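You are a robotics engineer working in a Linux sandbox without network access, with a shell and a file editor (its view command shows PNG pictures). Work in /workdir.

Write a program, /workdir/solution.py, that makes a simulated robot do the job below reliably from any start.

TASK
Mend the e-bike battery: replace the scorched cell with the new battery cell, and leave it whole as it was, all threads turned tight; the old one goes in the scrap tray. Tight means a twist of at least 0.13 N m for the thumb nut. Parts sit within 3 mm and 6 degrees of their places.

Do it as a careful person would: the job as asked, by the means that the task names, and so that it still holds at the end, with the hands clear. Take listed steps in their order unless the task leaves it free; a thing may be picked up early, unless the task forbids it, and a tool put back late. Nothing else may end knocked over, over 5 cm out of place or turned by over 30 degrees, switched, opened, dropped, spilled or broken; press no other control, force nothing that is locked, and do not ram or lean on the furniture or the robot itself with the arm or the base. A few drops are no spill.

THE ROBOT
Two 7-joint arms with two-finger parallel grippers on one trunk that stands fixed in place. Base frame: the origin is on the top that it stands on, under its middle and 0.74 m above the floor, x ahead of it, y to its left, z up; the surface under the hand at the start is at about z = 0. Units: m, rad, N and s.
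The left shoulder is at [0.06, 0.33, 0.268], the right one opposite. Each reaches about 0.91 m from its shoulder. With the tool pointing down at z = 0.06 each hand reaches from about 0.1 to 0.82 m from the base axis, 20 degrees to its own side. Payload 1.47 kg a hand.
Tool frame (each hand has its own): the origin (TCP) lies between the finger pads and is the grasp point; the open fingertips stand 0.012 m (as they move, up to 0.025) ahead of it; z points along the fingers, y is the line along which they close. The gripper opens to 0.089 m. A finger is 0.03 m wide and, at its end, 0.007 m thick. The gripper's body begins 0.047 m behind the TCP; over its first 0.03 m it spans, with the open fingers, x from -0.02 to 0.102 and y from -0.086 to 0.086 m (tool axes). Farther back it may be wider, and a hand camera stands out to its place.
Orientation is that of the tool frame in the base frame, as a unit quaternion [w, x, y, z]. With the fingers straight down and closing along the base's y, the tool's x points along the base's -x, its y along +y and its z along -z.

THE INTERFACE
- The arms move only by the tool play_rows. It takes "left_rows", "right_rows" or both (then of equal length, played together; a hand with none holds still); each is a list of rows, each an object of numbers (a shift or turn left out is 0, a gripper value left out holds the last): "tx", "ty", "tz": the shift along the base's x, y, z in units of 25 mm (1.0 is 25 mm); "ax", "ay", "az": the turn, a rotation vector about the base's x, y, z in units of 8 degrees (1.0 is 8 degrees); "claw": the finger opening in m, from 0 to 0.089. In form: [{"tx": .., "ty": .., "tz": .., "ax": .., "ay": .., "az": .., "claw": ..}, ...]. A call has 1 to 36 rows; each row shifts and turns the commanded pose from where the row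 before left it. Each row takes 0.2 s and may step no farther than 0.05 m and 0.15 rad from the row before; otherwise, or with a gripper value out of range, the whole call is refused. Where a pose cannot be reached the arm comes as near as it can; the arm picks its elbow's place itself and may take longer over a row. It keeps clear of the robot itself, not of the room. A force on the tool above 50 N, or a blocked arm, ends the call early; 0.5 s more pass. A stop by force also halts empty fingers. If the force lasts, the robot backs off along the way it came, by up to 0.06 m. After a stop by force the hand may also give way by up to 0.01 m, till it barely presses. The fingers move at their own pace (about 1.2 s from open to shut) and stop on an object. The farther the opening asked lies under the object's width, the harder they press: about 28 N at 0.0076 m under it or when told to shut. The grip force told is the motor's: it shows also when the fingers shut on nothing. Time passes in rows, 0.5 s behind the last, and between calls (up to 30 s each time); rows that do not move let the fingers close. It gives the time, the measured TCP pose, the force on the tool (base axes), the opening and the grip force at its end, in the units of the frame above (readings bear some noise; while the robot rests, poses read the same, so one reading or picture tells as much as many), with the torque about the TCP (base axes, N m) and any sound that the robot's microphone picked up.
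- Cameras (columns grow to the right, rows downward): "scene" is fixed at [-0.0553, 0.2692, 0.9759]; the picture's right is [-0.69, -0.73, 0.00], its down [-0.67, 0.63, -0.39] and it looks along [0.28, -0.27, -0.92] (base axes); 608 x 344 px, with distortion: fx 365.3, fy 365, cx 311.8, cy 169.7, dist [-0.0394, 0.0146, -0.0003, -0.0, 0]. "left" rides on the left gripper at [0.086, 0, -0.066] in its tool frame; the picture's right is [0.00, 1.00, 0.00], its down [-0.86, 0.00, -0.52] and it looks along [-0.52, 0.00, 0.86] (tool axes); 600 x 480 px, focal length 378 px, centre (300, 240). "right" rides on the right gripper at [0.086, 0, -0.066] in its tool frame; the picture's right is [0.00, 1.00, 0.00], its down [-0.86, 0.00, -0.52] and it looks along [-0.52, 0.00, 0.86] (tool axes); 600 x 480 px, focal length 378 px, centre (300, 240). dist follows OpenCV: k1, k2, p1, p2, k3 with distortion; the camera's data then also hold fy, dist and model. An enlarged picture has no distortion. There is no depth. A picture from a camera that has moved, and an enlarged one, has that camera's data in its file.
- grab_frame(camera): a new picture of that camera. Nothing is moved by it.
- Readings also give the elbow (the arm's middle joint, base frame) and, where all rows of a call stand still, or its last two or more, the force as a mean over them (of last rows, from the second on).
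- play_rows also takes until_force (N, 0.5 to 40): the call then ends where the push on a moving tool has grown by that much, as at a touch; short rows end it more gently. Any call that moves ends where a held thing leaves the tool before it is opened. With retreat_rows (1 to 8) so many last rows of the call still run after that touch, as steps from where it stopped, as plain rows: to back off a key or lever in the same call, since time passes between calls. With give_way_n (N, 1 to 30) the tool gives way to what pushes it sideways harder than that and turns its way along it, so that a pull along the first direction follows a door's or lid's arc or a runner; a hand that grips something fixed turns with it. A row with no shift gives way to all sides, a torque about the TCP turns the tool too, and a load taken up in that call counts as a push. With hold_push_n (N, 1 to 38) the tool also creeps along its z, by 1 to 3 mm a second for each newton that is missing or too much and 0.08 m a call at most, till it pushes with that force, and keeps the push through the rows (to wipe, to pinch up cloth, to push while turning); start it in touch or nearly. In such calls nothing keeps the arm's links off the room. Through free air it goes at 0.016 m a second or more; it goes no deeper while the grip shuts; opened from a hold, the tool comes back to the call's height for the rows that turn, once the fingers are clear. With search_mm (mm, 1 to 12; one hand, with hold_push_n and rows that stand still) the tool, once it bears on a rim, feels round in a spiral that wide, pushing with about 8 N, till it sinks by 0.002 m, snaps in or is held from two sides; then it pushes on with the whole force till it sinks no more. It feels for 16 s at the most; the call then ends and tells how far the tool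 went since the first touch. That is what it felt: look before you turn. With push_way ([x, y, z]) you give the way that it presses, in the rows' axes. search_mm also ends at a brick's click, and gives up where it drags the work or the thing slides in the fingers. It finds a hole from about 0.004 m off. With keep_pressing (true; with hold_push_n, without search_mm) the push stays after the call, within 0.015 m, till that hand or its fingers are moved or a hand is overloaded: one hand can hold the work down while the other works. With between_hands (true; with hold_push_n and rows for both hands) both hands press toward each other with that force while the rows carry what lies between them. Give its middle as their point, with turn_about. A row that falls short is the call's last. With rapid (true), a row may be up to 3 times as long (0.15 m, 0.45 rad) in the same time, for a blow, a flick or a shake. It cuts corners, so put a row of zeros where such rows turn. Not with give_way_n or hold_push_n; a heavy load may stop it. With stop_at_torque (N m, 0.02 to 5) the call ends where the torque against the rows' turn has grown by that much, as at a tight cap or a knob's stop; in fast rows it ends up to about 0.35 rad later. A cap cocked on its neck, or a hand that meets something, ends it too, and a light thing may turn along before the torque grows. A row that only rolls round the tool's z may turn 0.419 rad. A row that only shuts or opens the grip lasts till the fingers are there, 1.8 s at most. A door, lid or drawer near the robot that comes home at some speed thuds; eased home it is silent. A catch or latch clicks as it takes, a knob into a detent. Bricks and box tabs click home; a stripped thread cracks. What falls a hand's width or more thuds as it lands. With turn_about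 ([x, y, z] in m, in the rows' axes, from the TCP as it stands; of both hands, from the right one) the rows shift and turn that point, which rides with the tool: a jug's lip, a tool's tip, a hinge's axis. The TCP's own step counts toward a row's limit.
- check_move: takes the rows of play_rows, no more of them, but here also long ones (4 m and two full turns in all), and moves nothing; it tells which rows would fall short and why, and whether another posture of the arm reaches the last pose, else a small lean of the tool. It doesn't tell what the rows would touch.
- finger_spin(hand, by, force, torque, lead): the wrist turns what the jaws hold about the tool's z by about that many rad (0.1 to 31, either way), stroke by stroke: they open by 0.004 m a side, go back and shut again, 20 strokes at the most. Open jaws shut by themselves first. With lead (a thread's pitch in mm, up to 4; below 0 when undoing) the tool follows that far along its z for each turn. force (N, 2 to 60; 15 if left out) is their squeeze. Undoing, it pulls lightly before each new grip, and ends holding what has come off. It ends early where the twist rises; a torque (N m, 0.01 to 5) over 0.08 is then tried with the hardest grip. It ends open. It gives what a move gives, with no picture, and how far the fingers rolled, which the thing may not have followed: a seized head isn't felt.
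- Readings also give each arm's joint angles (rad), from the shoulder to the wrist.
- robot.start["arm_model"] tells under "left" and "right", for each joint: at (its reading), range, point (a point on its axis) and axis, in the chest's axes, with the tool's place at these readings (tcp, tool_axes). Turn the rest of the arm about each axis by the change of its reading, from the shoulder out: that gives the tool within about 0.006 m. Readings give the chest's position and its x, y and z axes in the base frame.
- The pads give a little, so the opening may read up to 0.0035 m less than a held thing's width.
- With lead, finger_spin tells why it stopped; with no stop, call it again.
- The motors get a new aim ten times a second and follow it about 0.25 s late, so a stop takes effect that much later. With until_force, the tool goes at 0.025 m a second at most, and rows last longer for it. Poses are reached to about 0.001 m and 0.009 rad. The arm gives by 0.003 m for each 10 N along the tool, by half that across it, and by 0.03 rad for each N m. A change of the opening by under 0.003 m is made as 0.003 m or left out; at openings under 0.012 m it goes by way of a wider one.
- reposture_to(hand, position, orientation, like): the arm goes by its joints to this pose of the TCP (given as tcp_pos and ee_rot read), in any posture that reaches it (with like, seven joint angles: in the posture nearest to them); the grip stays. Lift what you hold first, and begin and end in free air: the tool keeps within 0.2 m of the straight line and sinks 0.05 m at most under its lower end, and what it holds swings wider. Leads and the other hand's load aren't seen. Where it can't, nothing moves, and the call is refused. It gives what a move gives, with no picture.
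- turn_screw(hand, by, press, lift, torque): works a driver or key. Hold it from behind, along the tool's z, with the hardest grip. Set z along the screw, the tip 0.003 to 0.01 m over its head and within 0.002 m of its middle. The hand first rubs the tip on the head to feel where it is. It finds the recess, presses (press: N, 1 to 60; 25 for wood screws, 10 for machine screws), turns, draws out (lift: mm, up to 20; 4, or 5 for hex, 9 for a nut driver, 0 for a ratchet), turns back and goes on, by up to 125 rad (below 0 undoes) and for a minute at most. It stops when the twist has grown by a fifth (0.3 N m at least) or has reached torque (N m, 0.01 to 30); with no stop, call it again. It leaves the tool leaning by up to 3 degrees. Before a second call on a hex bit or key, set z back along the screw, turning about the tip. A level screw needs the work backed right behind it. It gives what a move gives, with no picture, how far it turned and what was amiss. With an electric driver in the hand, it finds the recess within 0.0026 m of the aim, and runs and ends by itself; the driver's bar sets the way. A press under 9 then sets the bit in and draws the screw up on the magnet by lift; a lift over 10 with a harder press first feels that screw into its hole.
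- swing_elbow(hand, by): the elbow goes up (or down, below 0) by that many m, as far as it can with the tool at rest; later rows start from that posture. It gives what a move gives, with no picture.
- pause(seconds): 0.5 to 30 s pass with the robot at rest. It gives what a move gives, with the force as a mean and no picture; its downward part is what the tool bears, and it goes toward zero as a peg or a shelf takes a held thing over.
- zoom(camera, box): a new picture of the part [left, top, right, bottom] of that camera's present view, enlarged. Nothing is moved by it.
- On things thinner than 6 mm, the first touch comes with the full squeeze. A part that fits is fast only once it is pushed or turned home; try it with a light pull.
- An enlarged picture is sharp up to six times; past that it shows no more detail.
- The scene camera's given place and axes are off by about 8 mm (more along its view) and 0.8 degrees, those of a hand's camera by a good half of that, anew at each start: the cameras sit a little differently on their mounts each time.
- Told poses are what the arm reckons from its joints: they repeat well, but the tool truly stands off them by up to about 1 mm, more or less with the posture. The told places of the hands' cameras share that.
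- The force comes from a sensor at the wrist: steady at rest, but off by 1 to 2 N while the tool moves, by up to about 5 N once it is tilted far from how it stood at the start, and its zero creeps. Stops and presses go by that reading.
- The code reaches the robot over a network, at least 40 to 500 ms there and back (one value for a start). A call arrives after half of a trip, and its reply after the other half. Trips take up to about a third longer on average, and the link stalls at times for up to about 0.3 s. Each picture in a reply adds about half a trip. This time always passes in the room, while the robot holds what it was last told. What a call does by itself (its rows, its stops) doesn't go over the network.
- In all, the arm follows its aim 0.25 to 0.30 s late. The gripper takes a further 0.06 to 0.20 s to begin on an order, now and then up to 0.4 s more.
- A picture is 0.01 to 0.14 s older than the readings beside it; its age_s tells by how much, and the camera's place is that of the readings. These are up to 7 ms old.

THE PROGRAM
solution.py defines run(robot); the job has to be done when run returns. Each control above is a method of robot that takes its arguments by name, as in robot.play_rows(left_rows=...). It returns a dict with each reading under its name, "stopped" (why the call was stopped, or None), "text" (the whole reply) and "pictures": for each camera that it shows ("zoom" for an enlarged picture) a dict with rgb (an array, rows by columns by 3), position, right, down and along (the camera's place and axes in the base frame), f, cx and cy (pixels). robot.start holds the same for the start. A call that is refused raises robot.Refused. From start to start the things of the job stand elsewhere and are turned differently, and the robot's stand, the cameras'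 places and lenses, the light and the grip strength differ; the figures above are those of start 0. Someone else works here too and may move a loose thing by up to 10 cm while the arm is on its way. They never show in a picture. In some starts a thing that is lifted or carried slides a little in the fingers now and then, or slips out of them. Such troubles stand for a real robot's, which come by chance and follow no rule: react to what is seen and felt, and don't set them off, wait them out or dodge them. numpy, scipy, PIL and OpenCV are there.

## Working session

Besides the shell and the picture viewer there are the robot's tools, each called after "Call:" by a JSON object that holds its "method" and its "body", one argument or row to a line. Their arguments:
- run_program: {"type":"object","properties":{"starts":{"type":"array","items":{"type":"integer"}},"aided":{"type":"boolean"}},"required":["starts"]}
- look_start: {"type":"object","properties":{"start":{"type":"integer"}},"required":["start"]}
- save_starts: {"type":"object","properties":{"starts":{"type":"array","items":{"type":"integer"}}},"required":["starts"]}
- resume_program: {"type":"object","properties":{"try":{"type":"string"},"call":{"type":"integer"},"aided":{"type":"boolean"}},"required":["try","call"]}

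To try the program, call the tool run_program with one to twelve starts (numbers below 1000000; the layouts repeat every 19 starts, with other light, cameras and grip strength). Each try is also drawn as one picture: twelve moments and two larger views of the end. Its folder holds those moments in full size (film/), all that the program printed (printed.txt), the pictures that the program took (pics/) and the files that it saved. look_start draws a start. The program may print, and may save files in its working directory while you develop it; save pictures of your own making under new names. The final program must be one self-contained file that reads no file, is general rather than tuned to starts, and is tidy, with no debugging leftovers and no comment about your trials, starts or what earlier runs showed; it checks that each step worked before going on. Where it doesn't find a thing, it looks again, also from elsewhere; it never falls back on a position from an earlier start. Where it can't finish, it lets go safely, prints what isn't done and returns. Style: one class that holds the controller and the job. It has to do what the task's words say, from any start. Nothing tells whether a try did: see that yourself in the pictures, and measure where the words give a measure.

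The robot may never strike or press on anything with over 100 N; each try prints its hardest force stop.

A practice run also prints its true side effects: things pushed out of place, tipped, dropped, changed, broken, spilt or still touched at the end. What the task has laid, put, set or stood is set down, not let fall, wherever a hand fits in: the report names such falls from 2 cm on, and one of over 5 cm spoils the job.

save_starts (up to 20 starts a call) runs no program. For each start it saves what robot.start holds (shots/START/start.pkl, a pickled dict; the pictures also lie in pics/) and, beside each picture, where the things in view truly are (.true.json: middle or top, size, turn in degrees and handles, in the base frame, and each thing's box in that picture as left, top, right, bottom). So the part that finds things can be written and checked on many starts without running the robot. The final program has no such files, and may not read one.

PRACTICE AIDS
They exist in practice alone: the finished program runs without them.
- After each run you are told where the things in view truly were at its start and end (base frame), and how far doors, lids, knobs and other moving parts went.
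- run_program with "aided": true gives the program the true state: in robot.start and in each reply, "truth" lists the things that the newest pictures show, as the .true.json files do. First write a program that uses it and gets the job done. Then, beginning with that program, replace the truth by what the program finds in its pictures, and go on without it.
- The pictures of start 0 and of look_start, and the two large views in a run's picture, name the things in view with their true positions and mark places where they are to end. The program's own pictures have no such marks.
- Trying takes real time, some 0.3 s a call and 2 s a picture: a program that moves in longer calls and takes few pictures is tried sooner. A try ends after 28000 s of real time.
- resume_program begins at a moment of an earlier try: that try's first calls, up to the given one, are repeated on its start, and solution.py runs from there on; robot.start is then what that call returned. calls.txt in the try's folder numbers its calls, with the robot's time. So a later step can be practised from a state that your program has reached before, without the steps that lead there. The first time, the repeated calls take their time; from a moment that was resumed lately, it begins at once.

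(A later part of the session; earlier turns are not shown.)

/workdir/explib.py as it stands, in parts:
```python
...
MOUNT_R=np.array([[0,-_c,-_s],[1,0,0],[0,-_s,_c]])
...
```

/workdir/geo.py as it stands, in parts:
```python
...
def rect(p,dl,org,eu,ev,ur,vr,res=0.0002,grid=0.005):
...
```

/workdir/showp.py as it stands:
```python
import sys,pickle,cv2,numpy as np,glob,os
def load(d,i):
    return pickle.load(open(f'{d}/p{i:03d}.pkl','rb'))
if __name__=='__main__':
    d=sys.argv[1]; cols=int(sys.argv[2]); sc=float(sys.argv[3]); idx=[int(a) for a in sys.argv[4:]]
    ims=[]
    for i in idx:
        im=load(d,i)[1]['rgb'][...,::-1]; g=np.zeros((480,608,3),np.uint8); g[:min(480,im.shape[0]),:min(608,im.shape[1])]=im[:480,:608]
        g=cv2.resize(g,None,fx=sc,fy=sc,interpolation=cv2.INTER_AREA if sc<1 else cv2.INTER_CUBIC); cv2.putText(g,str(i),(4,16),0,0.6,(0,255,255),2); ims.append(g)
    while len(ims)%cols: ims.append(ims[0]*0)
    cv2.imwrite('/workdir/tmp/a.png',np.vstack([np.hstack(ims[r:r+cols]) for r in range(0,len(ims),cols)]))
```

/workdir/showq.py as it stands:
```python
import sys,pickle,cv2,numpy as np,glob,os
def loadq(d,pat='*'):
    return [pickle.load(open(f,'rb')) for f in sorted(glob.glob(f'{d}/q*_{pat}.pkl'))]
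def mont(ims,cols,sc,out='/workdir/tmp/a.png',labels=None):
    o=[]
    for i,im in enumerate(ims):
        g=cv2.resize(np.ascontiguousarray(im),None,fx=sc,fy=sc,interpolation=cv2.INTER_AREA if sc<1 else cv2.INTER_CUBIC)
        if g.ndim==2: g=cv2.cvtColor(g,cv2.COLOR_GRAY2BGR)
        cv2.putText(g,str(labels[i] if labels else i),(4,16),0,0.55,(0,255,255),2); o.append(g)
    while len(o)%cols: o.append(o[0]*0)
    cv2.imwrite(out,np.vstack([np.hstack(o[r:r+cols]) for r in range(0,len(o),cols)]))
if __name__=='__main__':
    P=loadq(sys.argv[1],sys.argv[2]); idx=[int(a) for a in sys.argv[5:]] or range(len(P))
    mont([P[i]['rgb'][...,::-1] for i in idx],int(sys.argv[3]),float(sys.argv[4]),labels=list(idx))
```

View /workdir/tmp/a.png

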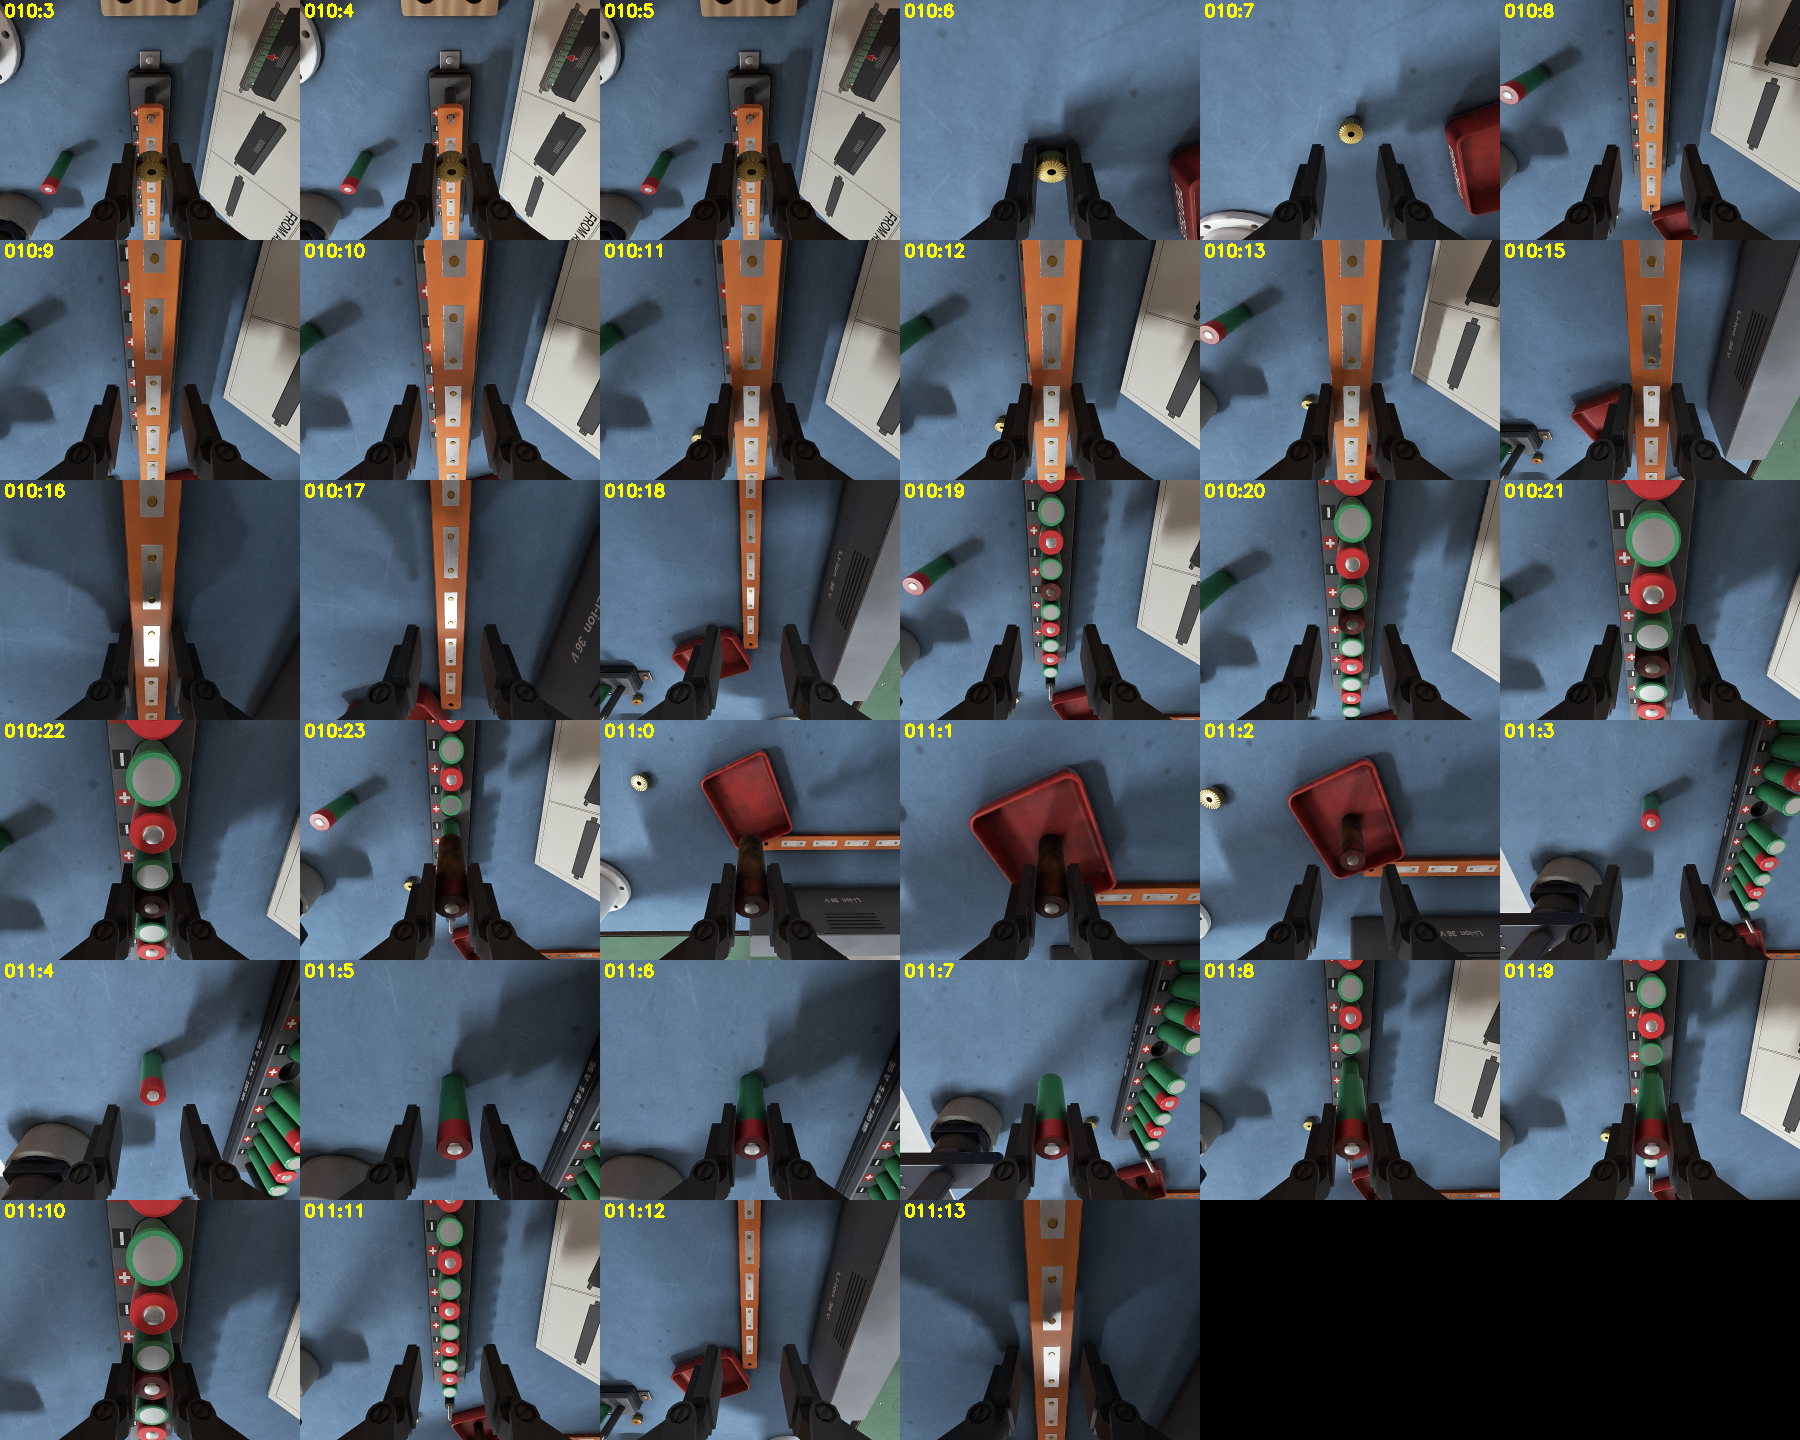

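```bash
cd /workdir; cat > tmp/f4.py <<'E'
import sys,json; sys.path.insert(0,'/workdir')
from showq import *
from showp import load
from explib import MOUNT_R, Rot
from scipy import ndimage
np.set_printoptions(precision=2,suppress=True,linewidth=200)
def marks(rgbs):
    grey=np.percentile([r[260:].max(axis=2) for r in rgbs],70,axis=0)
    level=np.percentile(grey[:40],50)
    big=cv2.resize(grey.astype(np.float32),None,fx=4,fy=4,interpolation=cv2.INTER_LINEAR)
    dark=ndimage.binary_opening(big<0.62*level,iterations=6)
    lab,n=ndimage.label(dark); out=[]
    for side,u0 in ((1,70),(-1,530)):
        m=lab==lab[4*170,4*u0]
        v,u=np.nonzero(m); top=np.sort(v)[30]; inner=side*np.sort(side*u[v<top+4*100])[-30]
        out.append([(inner+0.5)/4,(top+0.5)/4+260])
    return np.array(out),dark
if __name__=='__main__':
  P=[load('runs/006_start3',i) for i in range(37)]
  print([round(p[2]['right_grip_width'],3) for p in P if p[1]['rgb'].shape==(480,600,3)])
  R=[p[1]['rgb'] for p in P if p[1]['rgb'].shape==(480,600,3) and p[0]=='right' and p[2]['right_grip_width']>0.088]
  print(len(R)); m,d=marks(R); print(m)
  ims=[d.astype(np.uint8)*255]
  for r in ('015_start119','015_start121','015_start115','015_start127'):
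    P=loadq('runs/'+r,'survey')
    for h in ('left','right'):
        m,d=marks([p['rgb'] for p in P if p['hand']==h]); print(r,h,m.ravel()); ims.append(d.astype(np.uint8)*255)
  mont(ims,3,0.2)
E
python tmp/f4.py
```

```text
[0.089, 0.089, 0.089, 0.089, 0.089, 0.089, 0.089, 0.089, 0.056, 0.056, 0.056, 0.089, 0.089, 0.089, 0.089, 0.089, 0.089, 0.089, 0.089, 0.089, 0.089, 0.089, 0.089, 0.089, 0.089, 0.089, 0.089, 0.089, 0.089, 0.089, 0.089, 0.06, 0.04, 0.02, 0.0, 0.088]
28
[[164.62 315.88]
 [441.12 314.12]]
015_start119 left [154.12 312.62 433.88 310.88]
015_start119 right [173.38 314.62 457.12 313.88]
015_start121 left [174.88 311.38 453.88 313.38]
015_start121 right [156.38 337.12 438.38 336.62]
015_start115 left [166.38 309.38 441.62 311.38]
015_start115 right [159.62 327.12 441.88 327.38]
015_start127 left [153.62 323.38 458.12 322.62]
015_start127 right [166.38 320.88 431.12 319.38]
```

View /workdir/tmp/a.png

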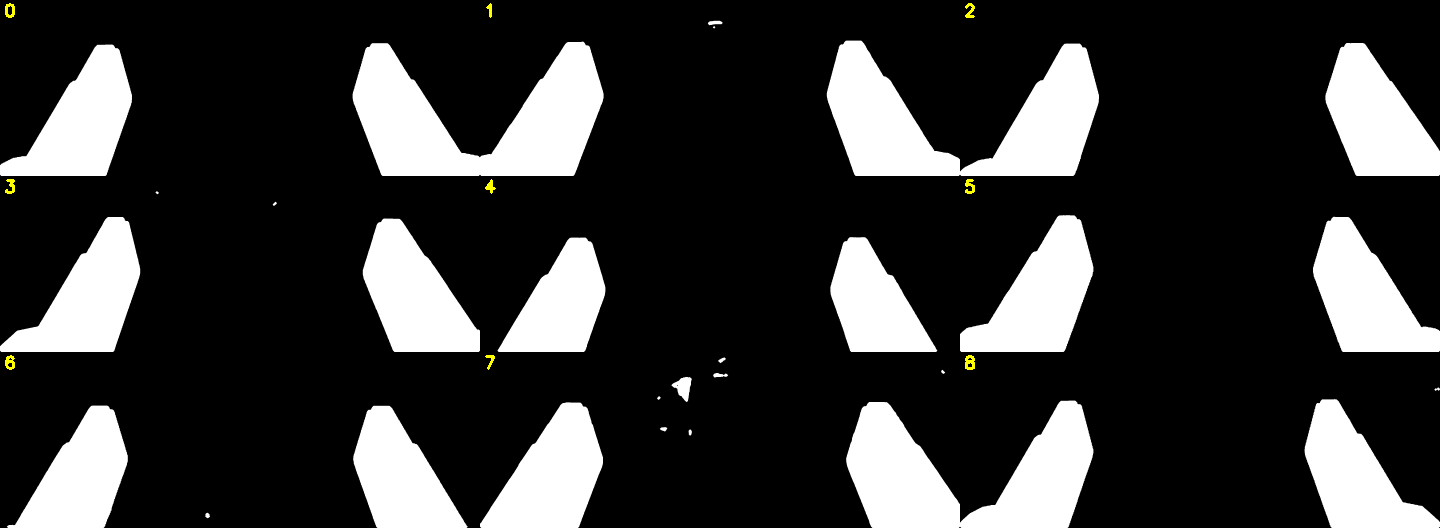

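```bash
cd /workdir; cat > tmp/f5.py <<'E'
import sys,json; sys.path.insert(0,'/workdir'); sys.path.insert(0,'/workdir/tmp')
from f4 import *
from scipy.optimize import least_squares
LP={'left': np.array([0.0864, 0.0, -0.0669]), 'right': np.array([0.0864, 0.0, -0.0663])}
def pr(P,dl,f,h):
    c=((P-LP[h])@MOUNT_R-dl[:3])@Rot.from_rotvec(dl[3:]).as_matrix()
    return np.array([f*c[0]/c[2]+300,f*c[1]/c[2]+240])
p=load('runs/006_start3',5)[1]; print(p['f'],p['cx'],p['cy'])
dl=np.array([-1.8,-0.7,-4.1,-1.7,6.9,4.2])/1000
m=np.array([[164.62,315.88],[441.12,314.12]])
def model(x,dl,f,h):
    return np.array([[pr(np.array([x[0],s*0.0444,0.007]),dl,f,h)[0],pr(np.array([x[1],s*0.051,0.012]),dl,f,h)[1]] for s in(-1,1)])
r=least_squares(lambda x:(model(x,dl,p['f'],'right')-m).ravel(),[-0.01,0.01]); print(r.x*1000,r.fun,pr(np.array([r.x[0],0.0444,0.007]),dl,p['f'],'right')); X=r.x
def cal(m,f,h):
    return least_squares(lambda d:np.r_[(model(X,d,f,h)-m).ravel()/0.5,d[:3]/0.003,d[3:]/0.005],np.zeros(6),x_scale=0.001).x
print('006',cal(m,p['f'],'right')*1000)
for r in ('015_start119','015_start121','015_start115','015_start127'):
    P=loadq('runs/'+r,'survey')
    for h in ('left','right'):
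        Q=[p for p in P if p['hand']==h]
        m,d=marks([p['rgb'] for p in Q]); dl=cal(m,Q[0]['f'],h); print(r,h,Q[0]['f'],Q[0]['cx'],Q[0]['cy'],dl*1000)
    import geo
    c=np.array([t for t in P[-1]['truth'] if t['name']=='battery cover'][0]['centre']) if any(t['name']=='battery cover' for t in P[-1]['truth']) else np.array([t for q in P for t in q['truth'] if t['name']=='battery cover'][0]['centre'])
    ims=[]
    for k,p in enumerate(loadq('runs/'+r,'bar')):
        n=c*[1,1,0]+[0,-0.137 if k<4 else 0.137,0.099]
        ims.append(geo.rect(p,dl,n,[1,0,0],[0,-1,0],(-0.015,0.015),(-0.015,0.015),res=0.000125))
    if ims: allims=globals().get('allims',[])+ims
mont(allims,6,1.0)
E
python tmp/f5.py
```

```text
378.0 300.0 240.0
[-18.93  14.62] [ 0.48  0.11  0.46 -0.11] [441.58 403.32]
006 [-0.77 -0.56 -4.13 -0.45  0.54  4.19]
015_start119 left 378.0 300.0 240.0 [ 1.9   0.34 -2.24 -0.42  1.5   3.92]
015_start119 right 378.0 300.0 240.0 [-4.47  0.27 -1.09 -0.23 -1.36  2.1 ]
015_start121 left 378.0 300.0 240.0 [-4.44  0.11 -2.57 -0.41 -2.57 -4.3 ]
015_start121 right 378.0 300.0 240.0 [ 0.81 -6.04 -1.88  1.34  0.59  1.05]
015_start115 left 378.0 300.0 240.0 [-1.34  0.33 -4.16 -0.7  -1.38 -4.62]
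015_start115 right 378.0 300.0 240.0 [-0.24 -3.39 -1.74  0.66 -0.22 -0.55]
015_start127 left 378.0 300.0 240.0 [-1.58 -0.58  7.36  1.22 -0.29  1.76]
015_start127 right 378.0 300.0 240.0 [ 0.48 -3.15 -9.43 -0.52  0.94  3.59]
```

View /workdir/tmp/a.png

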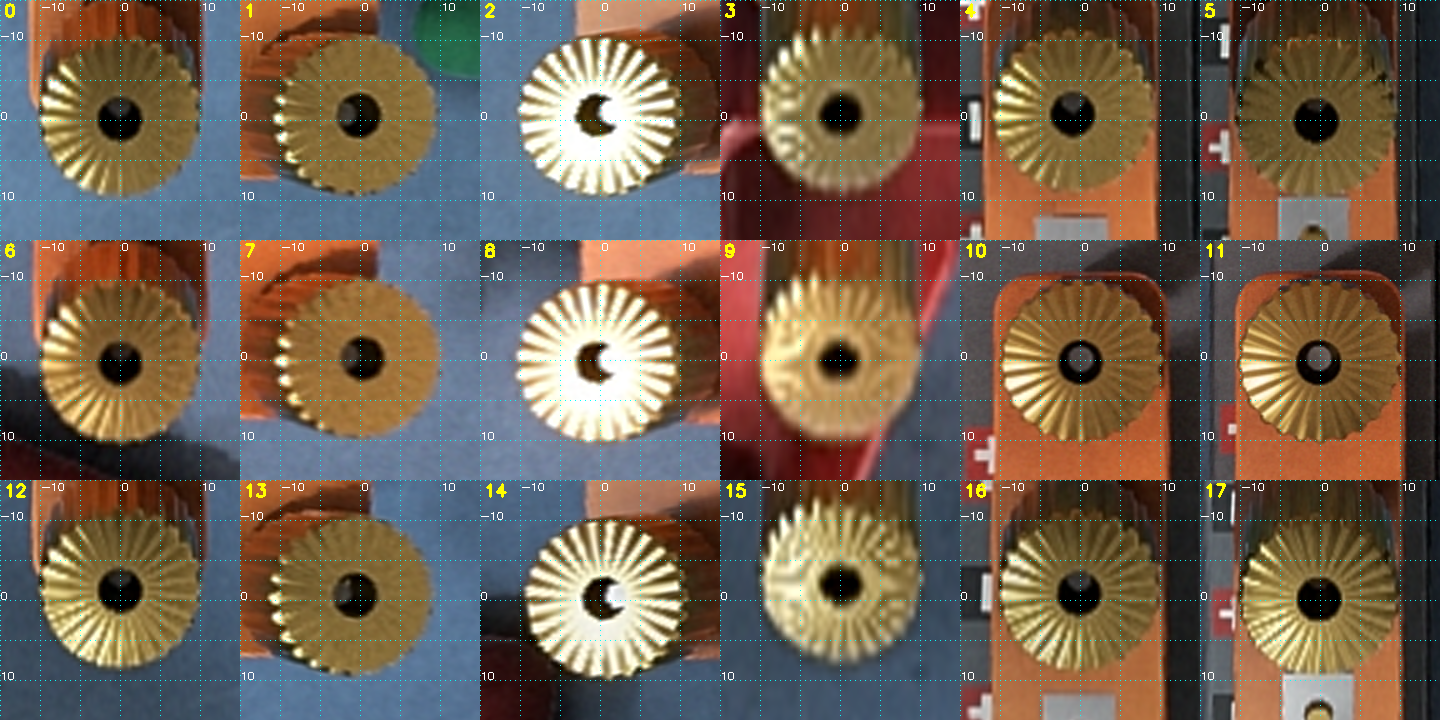

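```bash
cd /workdir; tail -45 runs/012_start3/solution.py; cut -c1-170 runs/012_start3/log.txt | grep -v "pic " | sed -n 1,60p
```

```text
import sys, os
sys.path.insert(0,'/workdir')
from explib import *
def turn(a,dz=0,step=0.4):
    n=int(np.ceil(abs(a)/step)); return [{'az':float(np.degrees(a/n)/8),'tz':dz/n/0.025} for _ in range(n)]
def yaw(x):
    R=X.rot(x,'right'); return np.degrees(np.arctan2(-R[1,0],-R[0,0]))
def run(robot):
    x=Y(robot); x.sync('right')
    H='right'
    z=0.1182
    for k in range(16):
        rep=x.call('play_rows',right_rows=turn(-np.pi,-0.0004-(0.0008 if k==0 else 0)),stop_at_torque=0.1); z-=0.0004
        x.brief(H,'stroke %d want %.4f yaw %.1f'%(k,z,yaw(x)))
        if rep['stopped']: x.short(rep); break
        if k==1:
            x.sync(H); p=x.pos(H); x.move(H,p+[0,0,0.002]); x.move(H,p)
        zz=X.pos(x,H)[2]
        x.call('play_rows',right_rows=[{'claw':0.028}]+turn(np.pi,z-zz)+[{}]+[{'claw':0.0}]); x.brief(H,'  back')
    x.sync(H); x.err(H); x.zoom(H,[225,240,375,360])
    y=yaw(x); 
    if y>30: y-=360
    x.claw(H,0.028); x.move(H,[0.2755,0.267,0.114],down(0),rstep=0.4); x.claw(H,0); 
    rep=x.call('pause',seconds=1); x.brief(H,'zero')
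    for k in range(30):
        rep=x.call('play_rows',right_rows=turn(-0.05)+[{},{},{}]); x.brief(H,'tight %d yaw %.1f %s'%(k,yaw(x),rep.get('sound')))
        if 'crack' in rep['text'] or 'sound' in rep['text']: x.short(rep)
    x.sync(H); x.err(H); x.zoom(H,[225,240,375,360])
    x.claw(H,0.034); x.move(H,x.pos(H)+[0,0,0.06]); x.pic('scene')
stroke 0 want 0.1178 yaw -179.9 t 517.7 right [0.2745, 0.2668, 0.118] [0.0, 1.0, 0.001, 0.002] F [0.3, 1.1, 0.0] M [-0.08, -0.01, -0.02] w 0.0203 28.0 stop None J [1.166,
  back t 522.0 right [0.2748, 0.2668, 0.1173] [0.0, -0.001, 1.0, 0.001] F [0.3, 2.7, -0.1] M [-0.04, 0.03, 0.0] w 0.0203 27.7 stop None J [0.766, 0.771, 0.656, 1.407, -0.
stroke 1 want 0.1174 yaw -179.8 t 524.4 right [0.2754, 0.2668, 0.1168] [-0.001, 1.0, 0.002, 0.001] F [0.1, 0.7, 0.4] M [-0.04, 0.04, -0.01] w 0.0203 28.1 stop None J [1.1
move t 525.7 right [0.2754, 0.2668, 0.1169] [-0.001, 1.0, 0.003, 0.001] F [0.6, 2.5, -3.5] M [-0.03, 0.0, -0.03] w 0.0203 27.9 stop None J [1.155, 0.667, 0.094, 1.424, -0
move t 526.7 right [0.2754, 0.2668, 0.1168] [-0.001, 1.0, 0.003, 0.001] F [-0.3, 0.1, 0.1] M [-0.11, 0.01, -0.03] w 0.0203 27.7 stop None J [1.155, 0.667, 0.094, 1.424, -
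  back t 531.0 right [0.275, 0.2669, 0.1174] [0.0, 0.0, 1.0, 0.001] F [1.0, 3.0, 0.3] M [-0.02, 0.07, 0.01] w 0.0203 28.0 stop None J [0.763, 0.775, 0.663, 1.405, -0.496,
stroke 2 want 0.1170 yaw -179.8 t 533.4 right [0.2752, 0.2669, 0.117] [-0.001, 1.0, 0.002, 0.001] F [-0.4, 0.6, 0.0] M [-0.03, 0.01, -0.03] w 0.0203 28.3 stop None J [1.1
  back t 537.4 right [0.2751, 0.2669, 0.1171] [-0.002, -0.002, 1.0, 0.0] F [1.0, 0.0, 0.6] M [-0.07, 0.01, 0.01] w 0.0203 28.0 stop None J [0.757, 0.78, 0.668, 1.4, -0.49
stroke 3 want 0.1166 yaw -179.9 t 539.8 right [0.2751, 0.267, 0.1168] [-0.001, 1.0, 0.001, 0.002] F [-0.4, 0.2, 2.5] M [-0.1, 0.0, -0.03] w 0.0203 28.5 stop None J [1.15,
  back t 543.8 right [0.2748, 0.2668, 0.1162] [-0.001, -0.004, 1.0, 0.002] F [0.0, 0.7, 0.1] M [-0.08, -0.01, -0.01] w 0.0203 27.1 stop None J [0.754, 0.78, 0.674, 1.408,
stroke 4 want 0.1162 yaw -179.9 t 546.2 right [0.2754, 0.267, 0.1156] [-0.001, 1.0, 0.001, 0.002] F [1.8, 1.8, 0.0] M [-0.09, 0.03, -0.02] w 0.0203 27.8 stop None J [1.14
  back t 550.0 right [0.2752, 0.267, 0.1159] [0.0, -0.001, 1.0, 0.0] F [0.5, 2.9, 0.2] M [-0.03, 0.02, 0.02] w 0.0203 28.1 stop None J [0.773, 0.775, 0.646, 1.401, -0.483
stroke 5 want 0.1158 yaw -179.7 t 552.6 right [0.2749, 0.267, 0.1155] [0.0, 1.0, 0.003, 0.001] F [-0.1, 1.5, -0.1] M [-0.08, -0.04, 0.02] w 0.0203 27.6 stop None J [1.162
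  back t 556.9 right [0.2747, 0.267, 0.1162] [-0.002, -0.003, 1.0, 0.0] F [-1.4, 0.6, 2.3] M [-0.05, 0.0, 0.01] w 0.0203 28.1 stop None J [0.764, 0.777, 0.658, 1.401, -0.
stroke 6 want 0.1154 yaw 180.0 t 559.4 right [0.2757, 0.2669, 0.1159] [-0.001, 1.0, 0.0, 0.001] F [-1.2, 0.5, 2.6] M [-0.09, -0.03, 0.0] w 0.0203 27.7 stop None J [1.157,
  back t 563.7 right [0.2747, 0.2669, 0.1138] [0.0, -0.004, 1.0, 0.001] F [-0.5, 2.9, 0.4] M [-0.05, -0.02, 0.0] w 0.0203 27.9 stop None J [0.759, 0.78, 0.665, 1.408, -0.
stroke 7 want 0.1150 yaw -179.8 t 566.2 right [0.2755, 0.2668, 0.1134] [-0.002, 1.0, 0.002, 0.002] F [0.8, 1.1, 2.3] M [-0.13, 0.0, 0.01] w 0.0203 27.9 stop None J [1.152
  back t 570.0 right [0.2748, 0.2667, 0.1151] [-0.001, 0.0, 1.0, 0.002] F [-0.1, 0.4, 1.0] M [-0.04, 0.0, 0.01] w 0.0203 27.9 stop None J [0.756, 0.78, 0.67, 1.408, -0.50
stroke 8 want 0.1146 yaw -180.0 t 572.3 right [0.2753, 0.2668, 0.1148] [0.0, 1.0, 0.0, 0.002] F [-0.4, 0.3, 2.9] M [-0.12, 0.01, 0.0] w 0.0203 28.6 stop None J [1.15, 0.6
  back t 576.4 right [0.275, 0.267, 0.1135] [-0.001, -0.003, 1.0, -0.002] F [-0.3, 1.7, 0.1] M [-0.11, 0.03, 0.01] w 0.0203 27.7 stop None J [0.757, 0.789, 0.672, 1.398, 
stroke 9 want 0.1142 yaw -180.0 t 578.7 right [0.2754, 0.2668, 0.1132] [-0.002, 1.0, 0.0, 0.0] F [-0.2, 0.9, 0.0] M [-0.11, 0.04, -0.04] w 0.0203 28.0 stop None J [1.147,
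  back t 583.3 right [0.2751, 0.2669, 0.1133] [0.0, -0.003, 1.0, -0.001] F [0.5, 2.8, 0.2] M [-0.03, 0.0, 0.0] w 0.0203 27.8 stop None J [0.773, 0.777, 0.646, 1.405, -0.4
stroke 10 want 0.1138 yaw -179.9 t 585.7 right [0.2752, 0.2668, 0.113] [-0.002, 1.0, 0.001, 0.0] F [0.4, 0.8, 0.2] M [-0.07, 0.07, -0.02] w 0.0203 27.4 stop None J [1.164
  back t 589.8 right [0.2751, 0.2669, 0.1135] [0.001, -0.003, 1.0, 0.001] F [0.1, 1.6, -0.3] M [-0.08, -0.05, 0.02] w 0.0203 28.2 stop None J [0.766, 0.778, 0.656, 1.408,
stroke 11 want 0.1134 yaw -179.8 t 592.5 right [0.2752, 0.2669, 0.113] [0.0, 1.0, 0.002, 0.001] F [0.0, 0.9, -0.2] M [-0.11, 0.01, 0.01] w 0.0203 28.0 stop None J [1.157,
  back t 596.6 right [0.2753, 0.2669, 0.1139] [0.001, -0.004, 1.0, 0.002] F [0.3, 0.2, -0.1] M [-0.09, 0.03, 0.01] w 0.0203 28.0 stop None J [0.759, 0.78, 0.665, 1.408, -
stroke 12 want 0.1130 yaw -16.8 t 597.8 right [0.2757, 0.2665, 0.1139] [-0.001, 0.146, 0.989, 0.001] F [0.9, 0.6, -0.1] M [-0.07, -0.11, -0.07] w 0.0195 27.8 stop stopped
time_s: 597.8
right_tcp_pos: [0.2757, 0.2665, 0.1139]
right_ee_rot: [-0.001, 0.146, 0.989, 0.001]
right_force: [0.9, 0.6, -0.1]
right_moment: [-0.07, -0.11, -0.07]
right_grip_width: 0.0195
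right_grip_force: 27.8
right_joint angles: [0.792, 0.763, 0.611, 1.41, -0.456, 1.11, -1.375]
right_elbow: [0.2031, -0.143, 0.45]
right joints allow a turn about the tool's z of: [4.887, -1.92]
head pan, tilt: [0.037, 1.148]
stops so far: 1, the hardest at 50 N
stopped in row 3 (right hand): the torque grew by the amount asked; the commanded pose is now the measured one
claw t 600.2 right [0.2752, 0.2667, 0.1138] [-0.001, 0.145, 0.99, 0.001] F [0.2, 0.4, -0.1] M [-0.06, 0.03, 0.0] w 0.0281 0.1 stop None J [0.792, 0.763, 0.613, 1.41, -0.4
move t 601.2 right [0.2747, 0.2669, 0.1136] [0.0, -0.001, 1.0, 0.002] F [0.0, 0.5, -0.1] M [-0.09, 0.0, -0.01] w 0.0281 0.1 stop None J [0.761, 0.78, 0.663, 1.408, -0.499
claw t 602.8 right [0.2747, 0.2669, 0.1146] [0.0, 0.0, 1.0, 0.001] F [0.2, 0.0, 0.3] M [-0.06, 0.02, 0.0] w 0.0203 28.1 stop None J [0.761, 0.778, 0.663, 1.408, -0.497, 1
zero t 604.5 right [0.2747, 0.2669, 0.1146] [0.0, 0.0, 1.0, 0.001] F [0.4, 0.2, 0.3] M [-0.07, 0.03, 0.01] w 0.0203 27.5 stop None J [0.761, 0.778, 0.663, 1.408, -0.497, 
tight 0 yaw -2.9 None t 606.1 right [0.2747, 0.2669, 0.1146] [-0.001, 0.025, 1.0, 0.001] F [0.4, 0.5, 0.1] M [-0.07, 0.03, 0.03] w 0.0203 28.5 stop None J [0.766, 0.777, 
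tight 1 yaw -5.4 None t 607.6 right [0.2747, 0.2669, 0.1146] [-0.001, 0.047, 0.999, 0.001] F [-0.1, 0.5, 0.1] M [-0.07, -0.01, 0.03] w 0.0203 27.9 stop None J [0.771, 0.7
tight 2 yaw -8.3 None t 609.2 right [0.2747, 0.2669, 0.1146] [-0.001, 0.072, 0.997, 0.002] F [0.0, 0.4, 0.3] M [-0.03, 0.03, 0.04] w 0.0203 28.1 stop None J [0.777, 0.77,
tight 3 yaw -11.1 None t 610.7 right [0.2747, 0.2669, 0.1146] [0.0, 0.097, 0.995, 0.002] F [0.3, 0.4, 0.1] M [-0.08, 0.03, 0.05] w 0.0203 27.7 stop None J [0.782, 0.766, 
tight 4 yaw -14.1 None t 612.4 right [0.2747, 0.2669, 0.1146] [0.0, 0.123, 0.992, 0.001] F [0.2, 0.3, 0.1] M [-0.06, -0.01, 0.07] w 0.0203 27.6 stop None J [0.789, 0.764,
tight 5 yaw -16.9 None t 613.9 right [0.2747, 0.267, 0.1146] [0.0, 0.147, 0.989, 0.001] F [0.0, 1.2, 0.1] M [0.0, -0.06, 0.07] w 0.0203 28.0 stop None J [0.794, 0.761, 0.
tight 6 yaw -20.0 None t 615.5 right [0.2747, 0.267, 0.1146] [0.0, 0.174, 0.985, 0.001] F [0.3, 1.6, 0.1] M [-0.14, 0.07, 0.04] w 0.0203 28.6 stop None J [0.801, 0.759, 0
tight 7 yaw -22.5 None t 617.0 right [0.2747, 0.267, 0.1146] [0.0, 0.195, 0.981, 0.001] F [-0.1, 0.4, 0.3] M [-0.07, 0.01, 0.06] w 0.0203 27.7 stop None J [0.806, 0.756, 
tight 8 yaw -25.5 None t 618.6 right [0.2747, 0.267, 0.1146] [0.0, 0.221, 0.975, 0.001] F [0.2, 1.5, 0.0] M [-0.03, -0.02, 0.07] w 0.0203 27.4 stop None J [0.812, 0.754, 
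tight 9 yaw -28.2 None t 620.2 right [0.2746, 0.2671, 0.1146] [0.0, 0.244, 0.97, 0.001] F [0.4, 2.1, 0.0] M [-0.12, 0.07, 0.01] w 0.0203 28.1 stop None J [0.819, 0.75, 0.
tight 10 yaw -31.2 None t 621.7 right [0.2746, 0.2672, 0.1146] [-0.001, 0.269, 0.963, 0.0] F [0.4, 1.6, 0.0] M [-0.04, -0.01, 0.06] w 0.0199 28.1 stop None J [0.824, 0.74
tight 11 yaw -34.0 None t 623.3 right [0.2747, 0.2672, 0.1146] [-0.001, 0.292, 0.956, 0.0] F [0.2, -0.3, 0.7] M [-0.1, 0.03, 0.04] w 0.0199 27.4 stop None J [0.829, 0.747
tight 12 yaw -36.8 None t 624.8 right [0.2748, 0.2671, 0.1145] [-0.001, 0.316, 0.949, 0.0] F [0.6, 1.8, 0.0] M [-0.05, 0.04, 0.05] w 0.0195 28.3 stop None J [0.836, 0.745
tight 13 yaw -39.9 None t 626.4 right [0.2746, 0.2674, 0.1145] [-0.001, 0.341, 0.94, 0.0] F [-0.5, 0.3, 0.4] M [-0.07, 0.04, 0.06] w 0.0195 28.1 stop None J [0.843, 0.744
tight 14 yaw -42.3 None t 627.9 right [0.2746, 0.2674, 0.1145] [-0.001, 0.361, 0.932, 0.0] F [0.6, 2.0, 0.0] M [-0.09, 0.04, 0.06] w 0.0199 28.1 stop None J [0.846, 0.74,
tight 15 yaw -45.3 None t 629.5 right [0.2743, 0.2675, 0.1146] [-0.001, 0.385, 0.923, 0.0] F [0.9, 1.7, 0.1] M [-0.06, 0.11, 0.08] w 0.0199 28.2 stop None J [0.853, 0.738
```

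```bash
cd /workdir; cut -c1-200 runs/010_start3/log.txt | sed -n 1,14p; cat runs/018_start9/log.txt | cut -c1-260 | head -40; tail -25 runs/014_start3/printed.txt | cut -c1-300
```

```text
stroke 0 want 0.1197 t 350.5 right [0.2749, 0.2671, 0.12] [0.002, 0.0, 1.0, -0.003] F [-0.5, 0.5, 0.6] M [-0.07, -0.07, 0.0] w 0.0203 28.0 stop None J [0.606, 0.913, 0.963, 1.368, -0.759, 1.25, -1.522
  true z 0.12028118461446961
move t 351.9 right [0.2749, 0.2673, 0.1234] [0.002, 0.001, 1.0, -0.001] F [-0.1, -0.2, 0.6] M [0.03, -0.03, -0.02] w 0.0203 27.7 stop None J [0.604, 0.908, 0.965, 1.368, -0.756, 1.251, -1.522]
 pic 0 cmd [275.12 267.5  123.28] err mm [ 0.12 -0.17  0.13] mrad [ 0.3 -0.4 -1.1] read err [-0.34 -0.03 -0.01]
move t 354.2 right [0.275, 0.2675, 0.1428] [0.002, 0.001, 1.0, -0.002] F [0.0, 0.2, 0.2] M [-0.03, 0.0, -0.02] w 0.0203 28.0 stop None J [0.607, 0.887, 0.976, 1.342, -0.735, 1.29, -1.534]
 pic 1 cmd [275.12 267.5  143.28] err mm [ 0.21  0.07 -0.48] mrad [-0.2 -0.2 -1.4] read err [-0.33 -0.07 -0.  ]
move t 358.1 right [0.2753, 0.2675, 0.17] [0.003, 0.706, 0.708, 0.001] F [-0.1, 0.0, 0.0] M [-0.02, -0.01, -0.01] w 0.0203 27.9 stop None J [0.737, 0.745, 0.74, 1.323, -0.506, 1.26, -0.079]
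 pic 2 cmd [275.3 267.  170. ] err mm [ 0.15  0.49 -0.15] mrad [-1.7 -4.5  4.1] read err [-0.15  0.01  0.15]
creep pic 3 cmd [275.3 267.  170.4] err mm [-0.13  0.41 -0.64] mrad [ 1.6 -0.8 -4.4] read err [-0.27  0.19  0.24]
creep pic 4 cmd [275.3 267.  170.8] err mm [ 0.19  0.62 -0.99] mrad [ 3.4  0.3 -1.1] read err [-0.09 -0.22 -0.11]
creep pic 5 cmd [275.3 267.  171.2] err mm [ 0.58  0.84 -1.01] mrad [ 3.5  0.1 -6. ] read err [-0.18 -0.14  0.11]
move t 370.6 right [0.1999, -0.1497, 0.1689] [-0.002, 0.707, 0.707, 0.001] F [0.2, 0.5, 0.3] M [-0.07, 0.03, -0.01] w 0.0203 27.7 stop None J [0.405, -0.965, 0.478, 2.88, 0.424, 1.199, -1.038]
move t 372.9 right [0.2002, -0.1499, 0.0389] [-0.001, 0.708, 0.706, 0.002] F [-0.2, 0.4, 0.3] M [-0.06, -0.05, -0.01] w 0.0203 28.0 stop None J [0.457, -0.473, 0.649, 3.072, 0.579, 0.527, -1.033]
move t 375.3 right [0.2005, -0.1497, 0.0269] [-0.001, 0.708, 0.706, 0.001] F [0.2, 0.2, 0.4] M [-0.03, 0.02, -0.01] w 0.0203 27.5 stop stopped in row 8 (right hand): the force on the tool changed by a
repost like [ 0.09 -0.52  0.    2.15  0.    1.52  0.  ] t 3.8 right [0.38, -0.2997, 0.3601] w 0.0888 F [-0.1, 0.0, 0.1] J [0.11, -0.522, -0.01, 2.147, -0.007, 1.517, 0.01] elb [-0.0401, -0.3418, 0.5482] 
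repost like [ 0.   -0.53  0.    2.15  0.    1.52  0.  ] t 8.7 left [0.3805, 0.3301, 0.3605] w 0.0888 F [0.1, 0.3, 0.2] J [0.0, -0.525, 0.0, 2.149, 0.0, 1.52, 0.0] elb [-0.041, 0.33, 0.5481] 
claw t 11.0 left [0.3804, 0.3302, 0.3603] w 0.0396 F [0.0, -0.1, -0.4] J [0.0, -0.524, 0.0, 2.149, 0.0, 1.52, 0.0] elb [-0.041, 0.33, 0.5481] 
claw t 13.0 right [0.3798, -0.2998, 0.3601] w 0.0403 F [-0.1, 0.0, 0.0] J [0.112, -0.524, -0.012, 2.149, -0.007, 1.517, 0.009] elb [-0.0401, -0.3418, 0.5482] 
SCAN            140 155 170 185 200 215 230
SCAN left  -55  bod bod bod bod bod bod bod
SCAN left  -42  bod bod bod bod bod bod bod
SCAN left  -30  bod bod bod bod bod bod  . 
SCAN            -90 -75 -60 -45 -30 -15   0  15  30  45  60  75
SCAN left   45  bod bod  .   .   .   .   .   .   .  bod bod bod
SCAN left   60   .   .   .   .   .   .   .   .   .   .   .   . 
SCAN left   75  bod bod bod bod bod OK  bod bod bod bod bod bod
park [-0.6   0.    0.    1.4   0.    1.75  0.  ] [0.432 0.585 0.448]
parked t 33.0 left [0.4322, 0.5838, 0.4475] w 0.0396 F [0.1, 0.2, -0.2] J [-0.555, 0.0, -0.045, 1.401, 0.003, 1.751, 0.0] elb [0.1029, 0.3599, 0.5609] 
parktext ['time_s: 33.0']
park [ 1.75  0.   -2.35  0.9   0.    2.25  0.  ] [0.346 0.526 0.587]
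parked t 37.5 left [0.3462, 0.5251, 0.5872] w 0.0396 F [0.4, -0.1, -0.2] J [-0.545, 0.002, -0.058, 0.895, 0.003, 2.253, 0.002] elb [0.1039, 0.3599, 0.5609] 
parktext ['time_s: 37.5']
park [-0.6   0.    0.    1.7   0.    1.45  0.  ] [0.453 0.599 0.346]
parked t 39.6 left [0.4529, 0.5986, 0.3459] w 0.0396 F [0.1, 0.0, 0.2] J [-0.527, 0.003, -0.073, 1.696, 0.003, 1.456, -0.002] elb [0.1039, 0.3599, 0.5609] 
parktext ['time_s: 39.6']
park [ 1.75 -0.1  -2.35  0.9   0.    2.25  0.  ] [0.351 0.556 0.561]
parked t 43.3 left [0.3512, 0.5558, 0.561] w 0.0396 F [-0.1, 0.4, -0.4] J [1.604, -0.108, -2.176, 0.911, -0.021, 2.244, 0.019] elb [0.1049, 0.3901, 0.5561] 
parktext ['time_s: 43.3']
move [0.3 0.  0.3] -126 0 t 46.6 right [0.3003, -0.0008, 0.2997] w 0.0403 F [-0.2, 0.1, 0.0] J [0.476, -0.269, 0.408, 2.087, 0.112, 1.3, -0.099] elb [0.0231, -0.326, 0.5631] 
SCAN           -120-105 -90 -75 -60 -45 -30 -15
SCAN right   20  oth oth oth oth oth oth oth oth
SCAN right   35  oth oth bod bod bod bod bod oth
SCAN right   50  oth bod bod bod bod bod bod bod
SCAN right   65  bod bod bod bod bod bod bod bod
SCAN            105 120 135 150 165 180 195
SCAN right  -35  bod bod bod bod bod ??  ?? 
SCAN right  -20  oth bod bod bod bod bod ?? 
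move [0.275 0.13  0.17 ] -200 0 t 70.1 right [0.2757, 0.1302, 0.1699] w 0.0403 F [0.1, 0.4, 0.0] J [0.572, 0.225, 0.595, 1.977, -0.15, 0.984, 1.59] elb [0.135, -0.2469, 0.544] 
NUT 0.114  -300:OK -280:OK -260:OK -240:OK -220:OK -200:OK -180:OK -160:OK -140:OK -120:OK -100:OK -80:OK -60:OK -40:OK -20:OK 0:OK 20:OK 40:OK 60:OK
NUT 0.15  -300:OK -280:OK -260:OK -240:OK -220:OK -200:OK -180:OK -160:OK -140:OK -120:OK -100:OK -80:OK -60:OK -40:OK -20:OK 0:OK 20:OK 40:OK 60:OK
```

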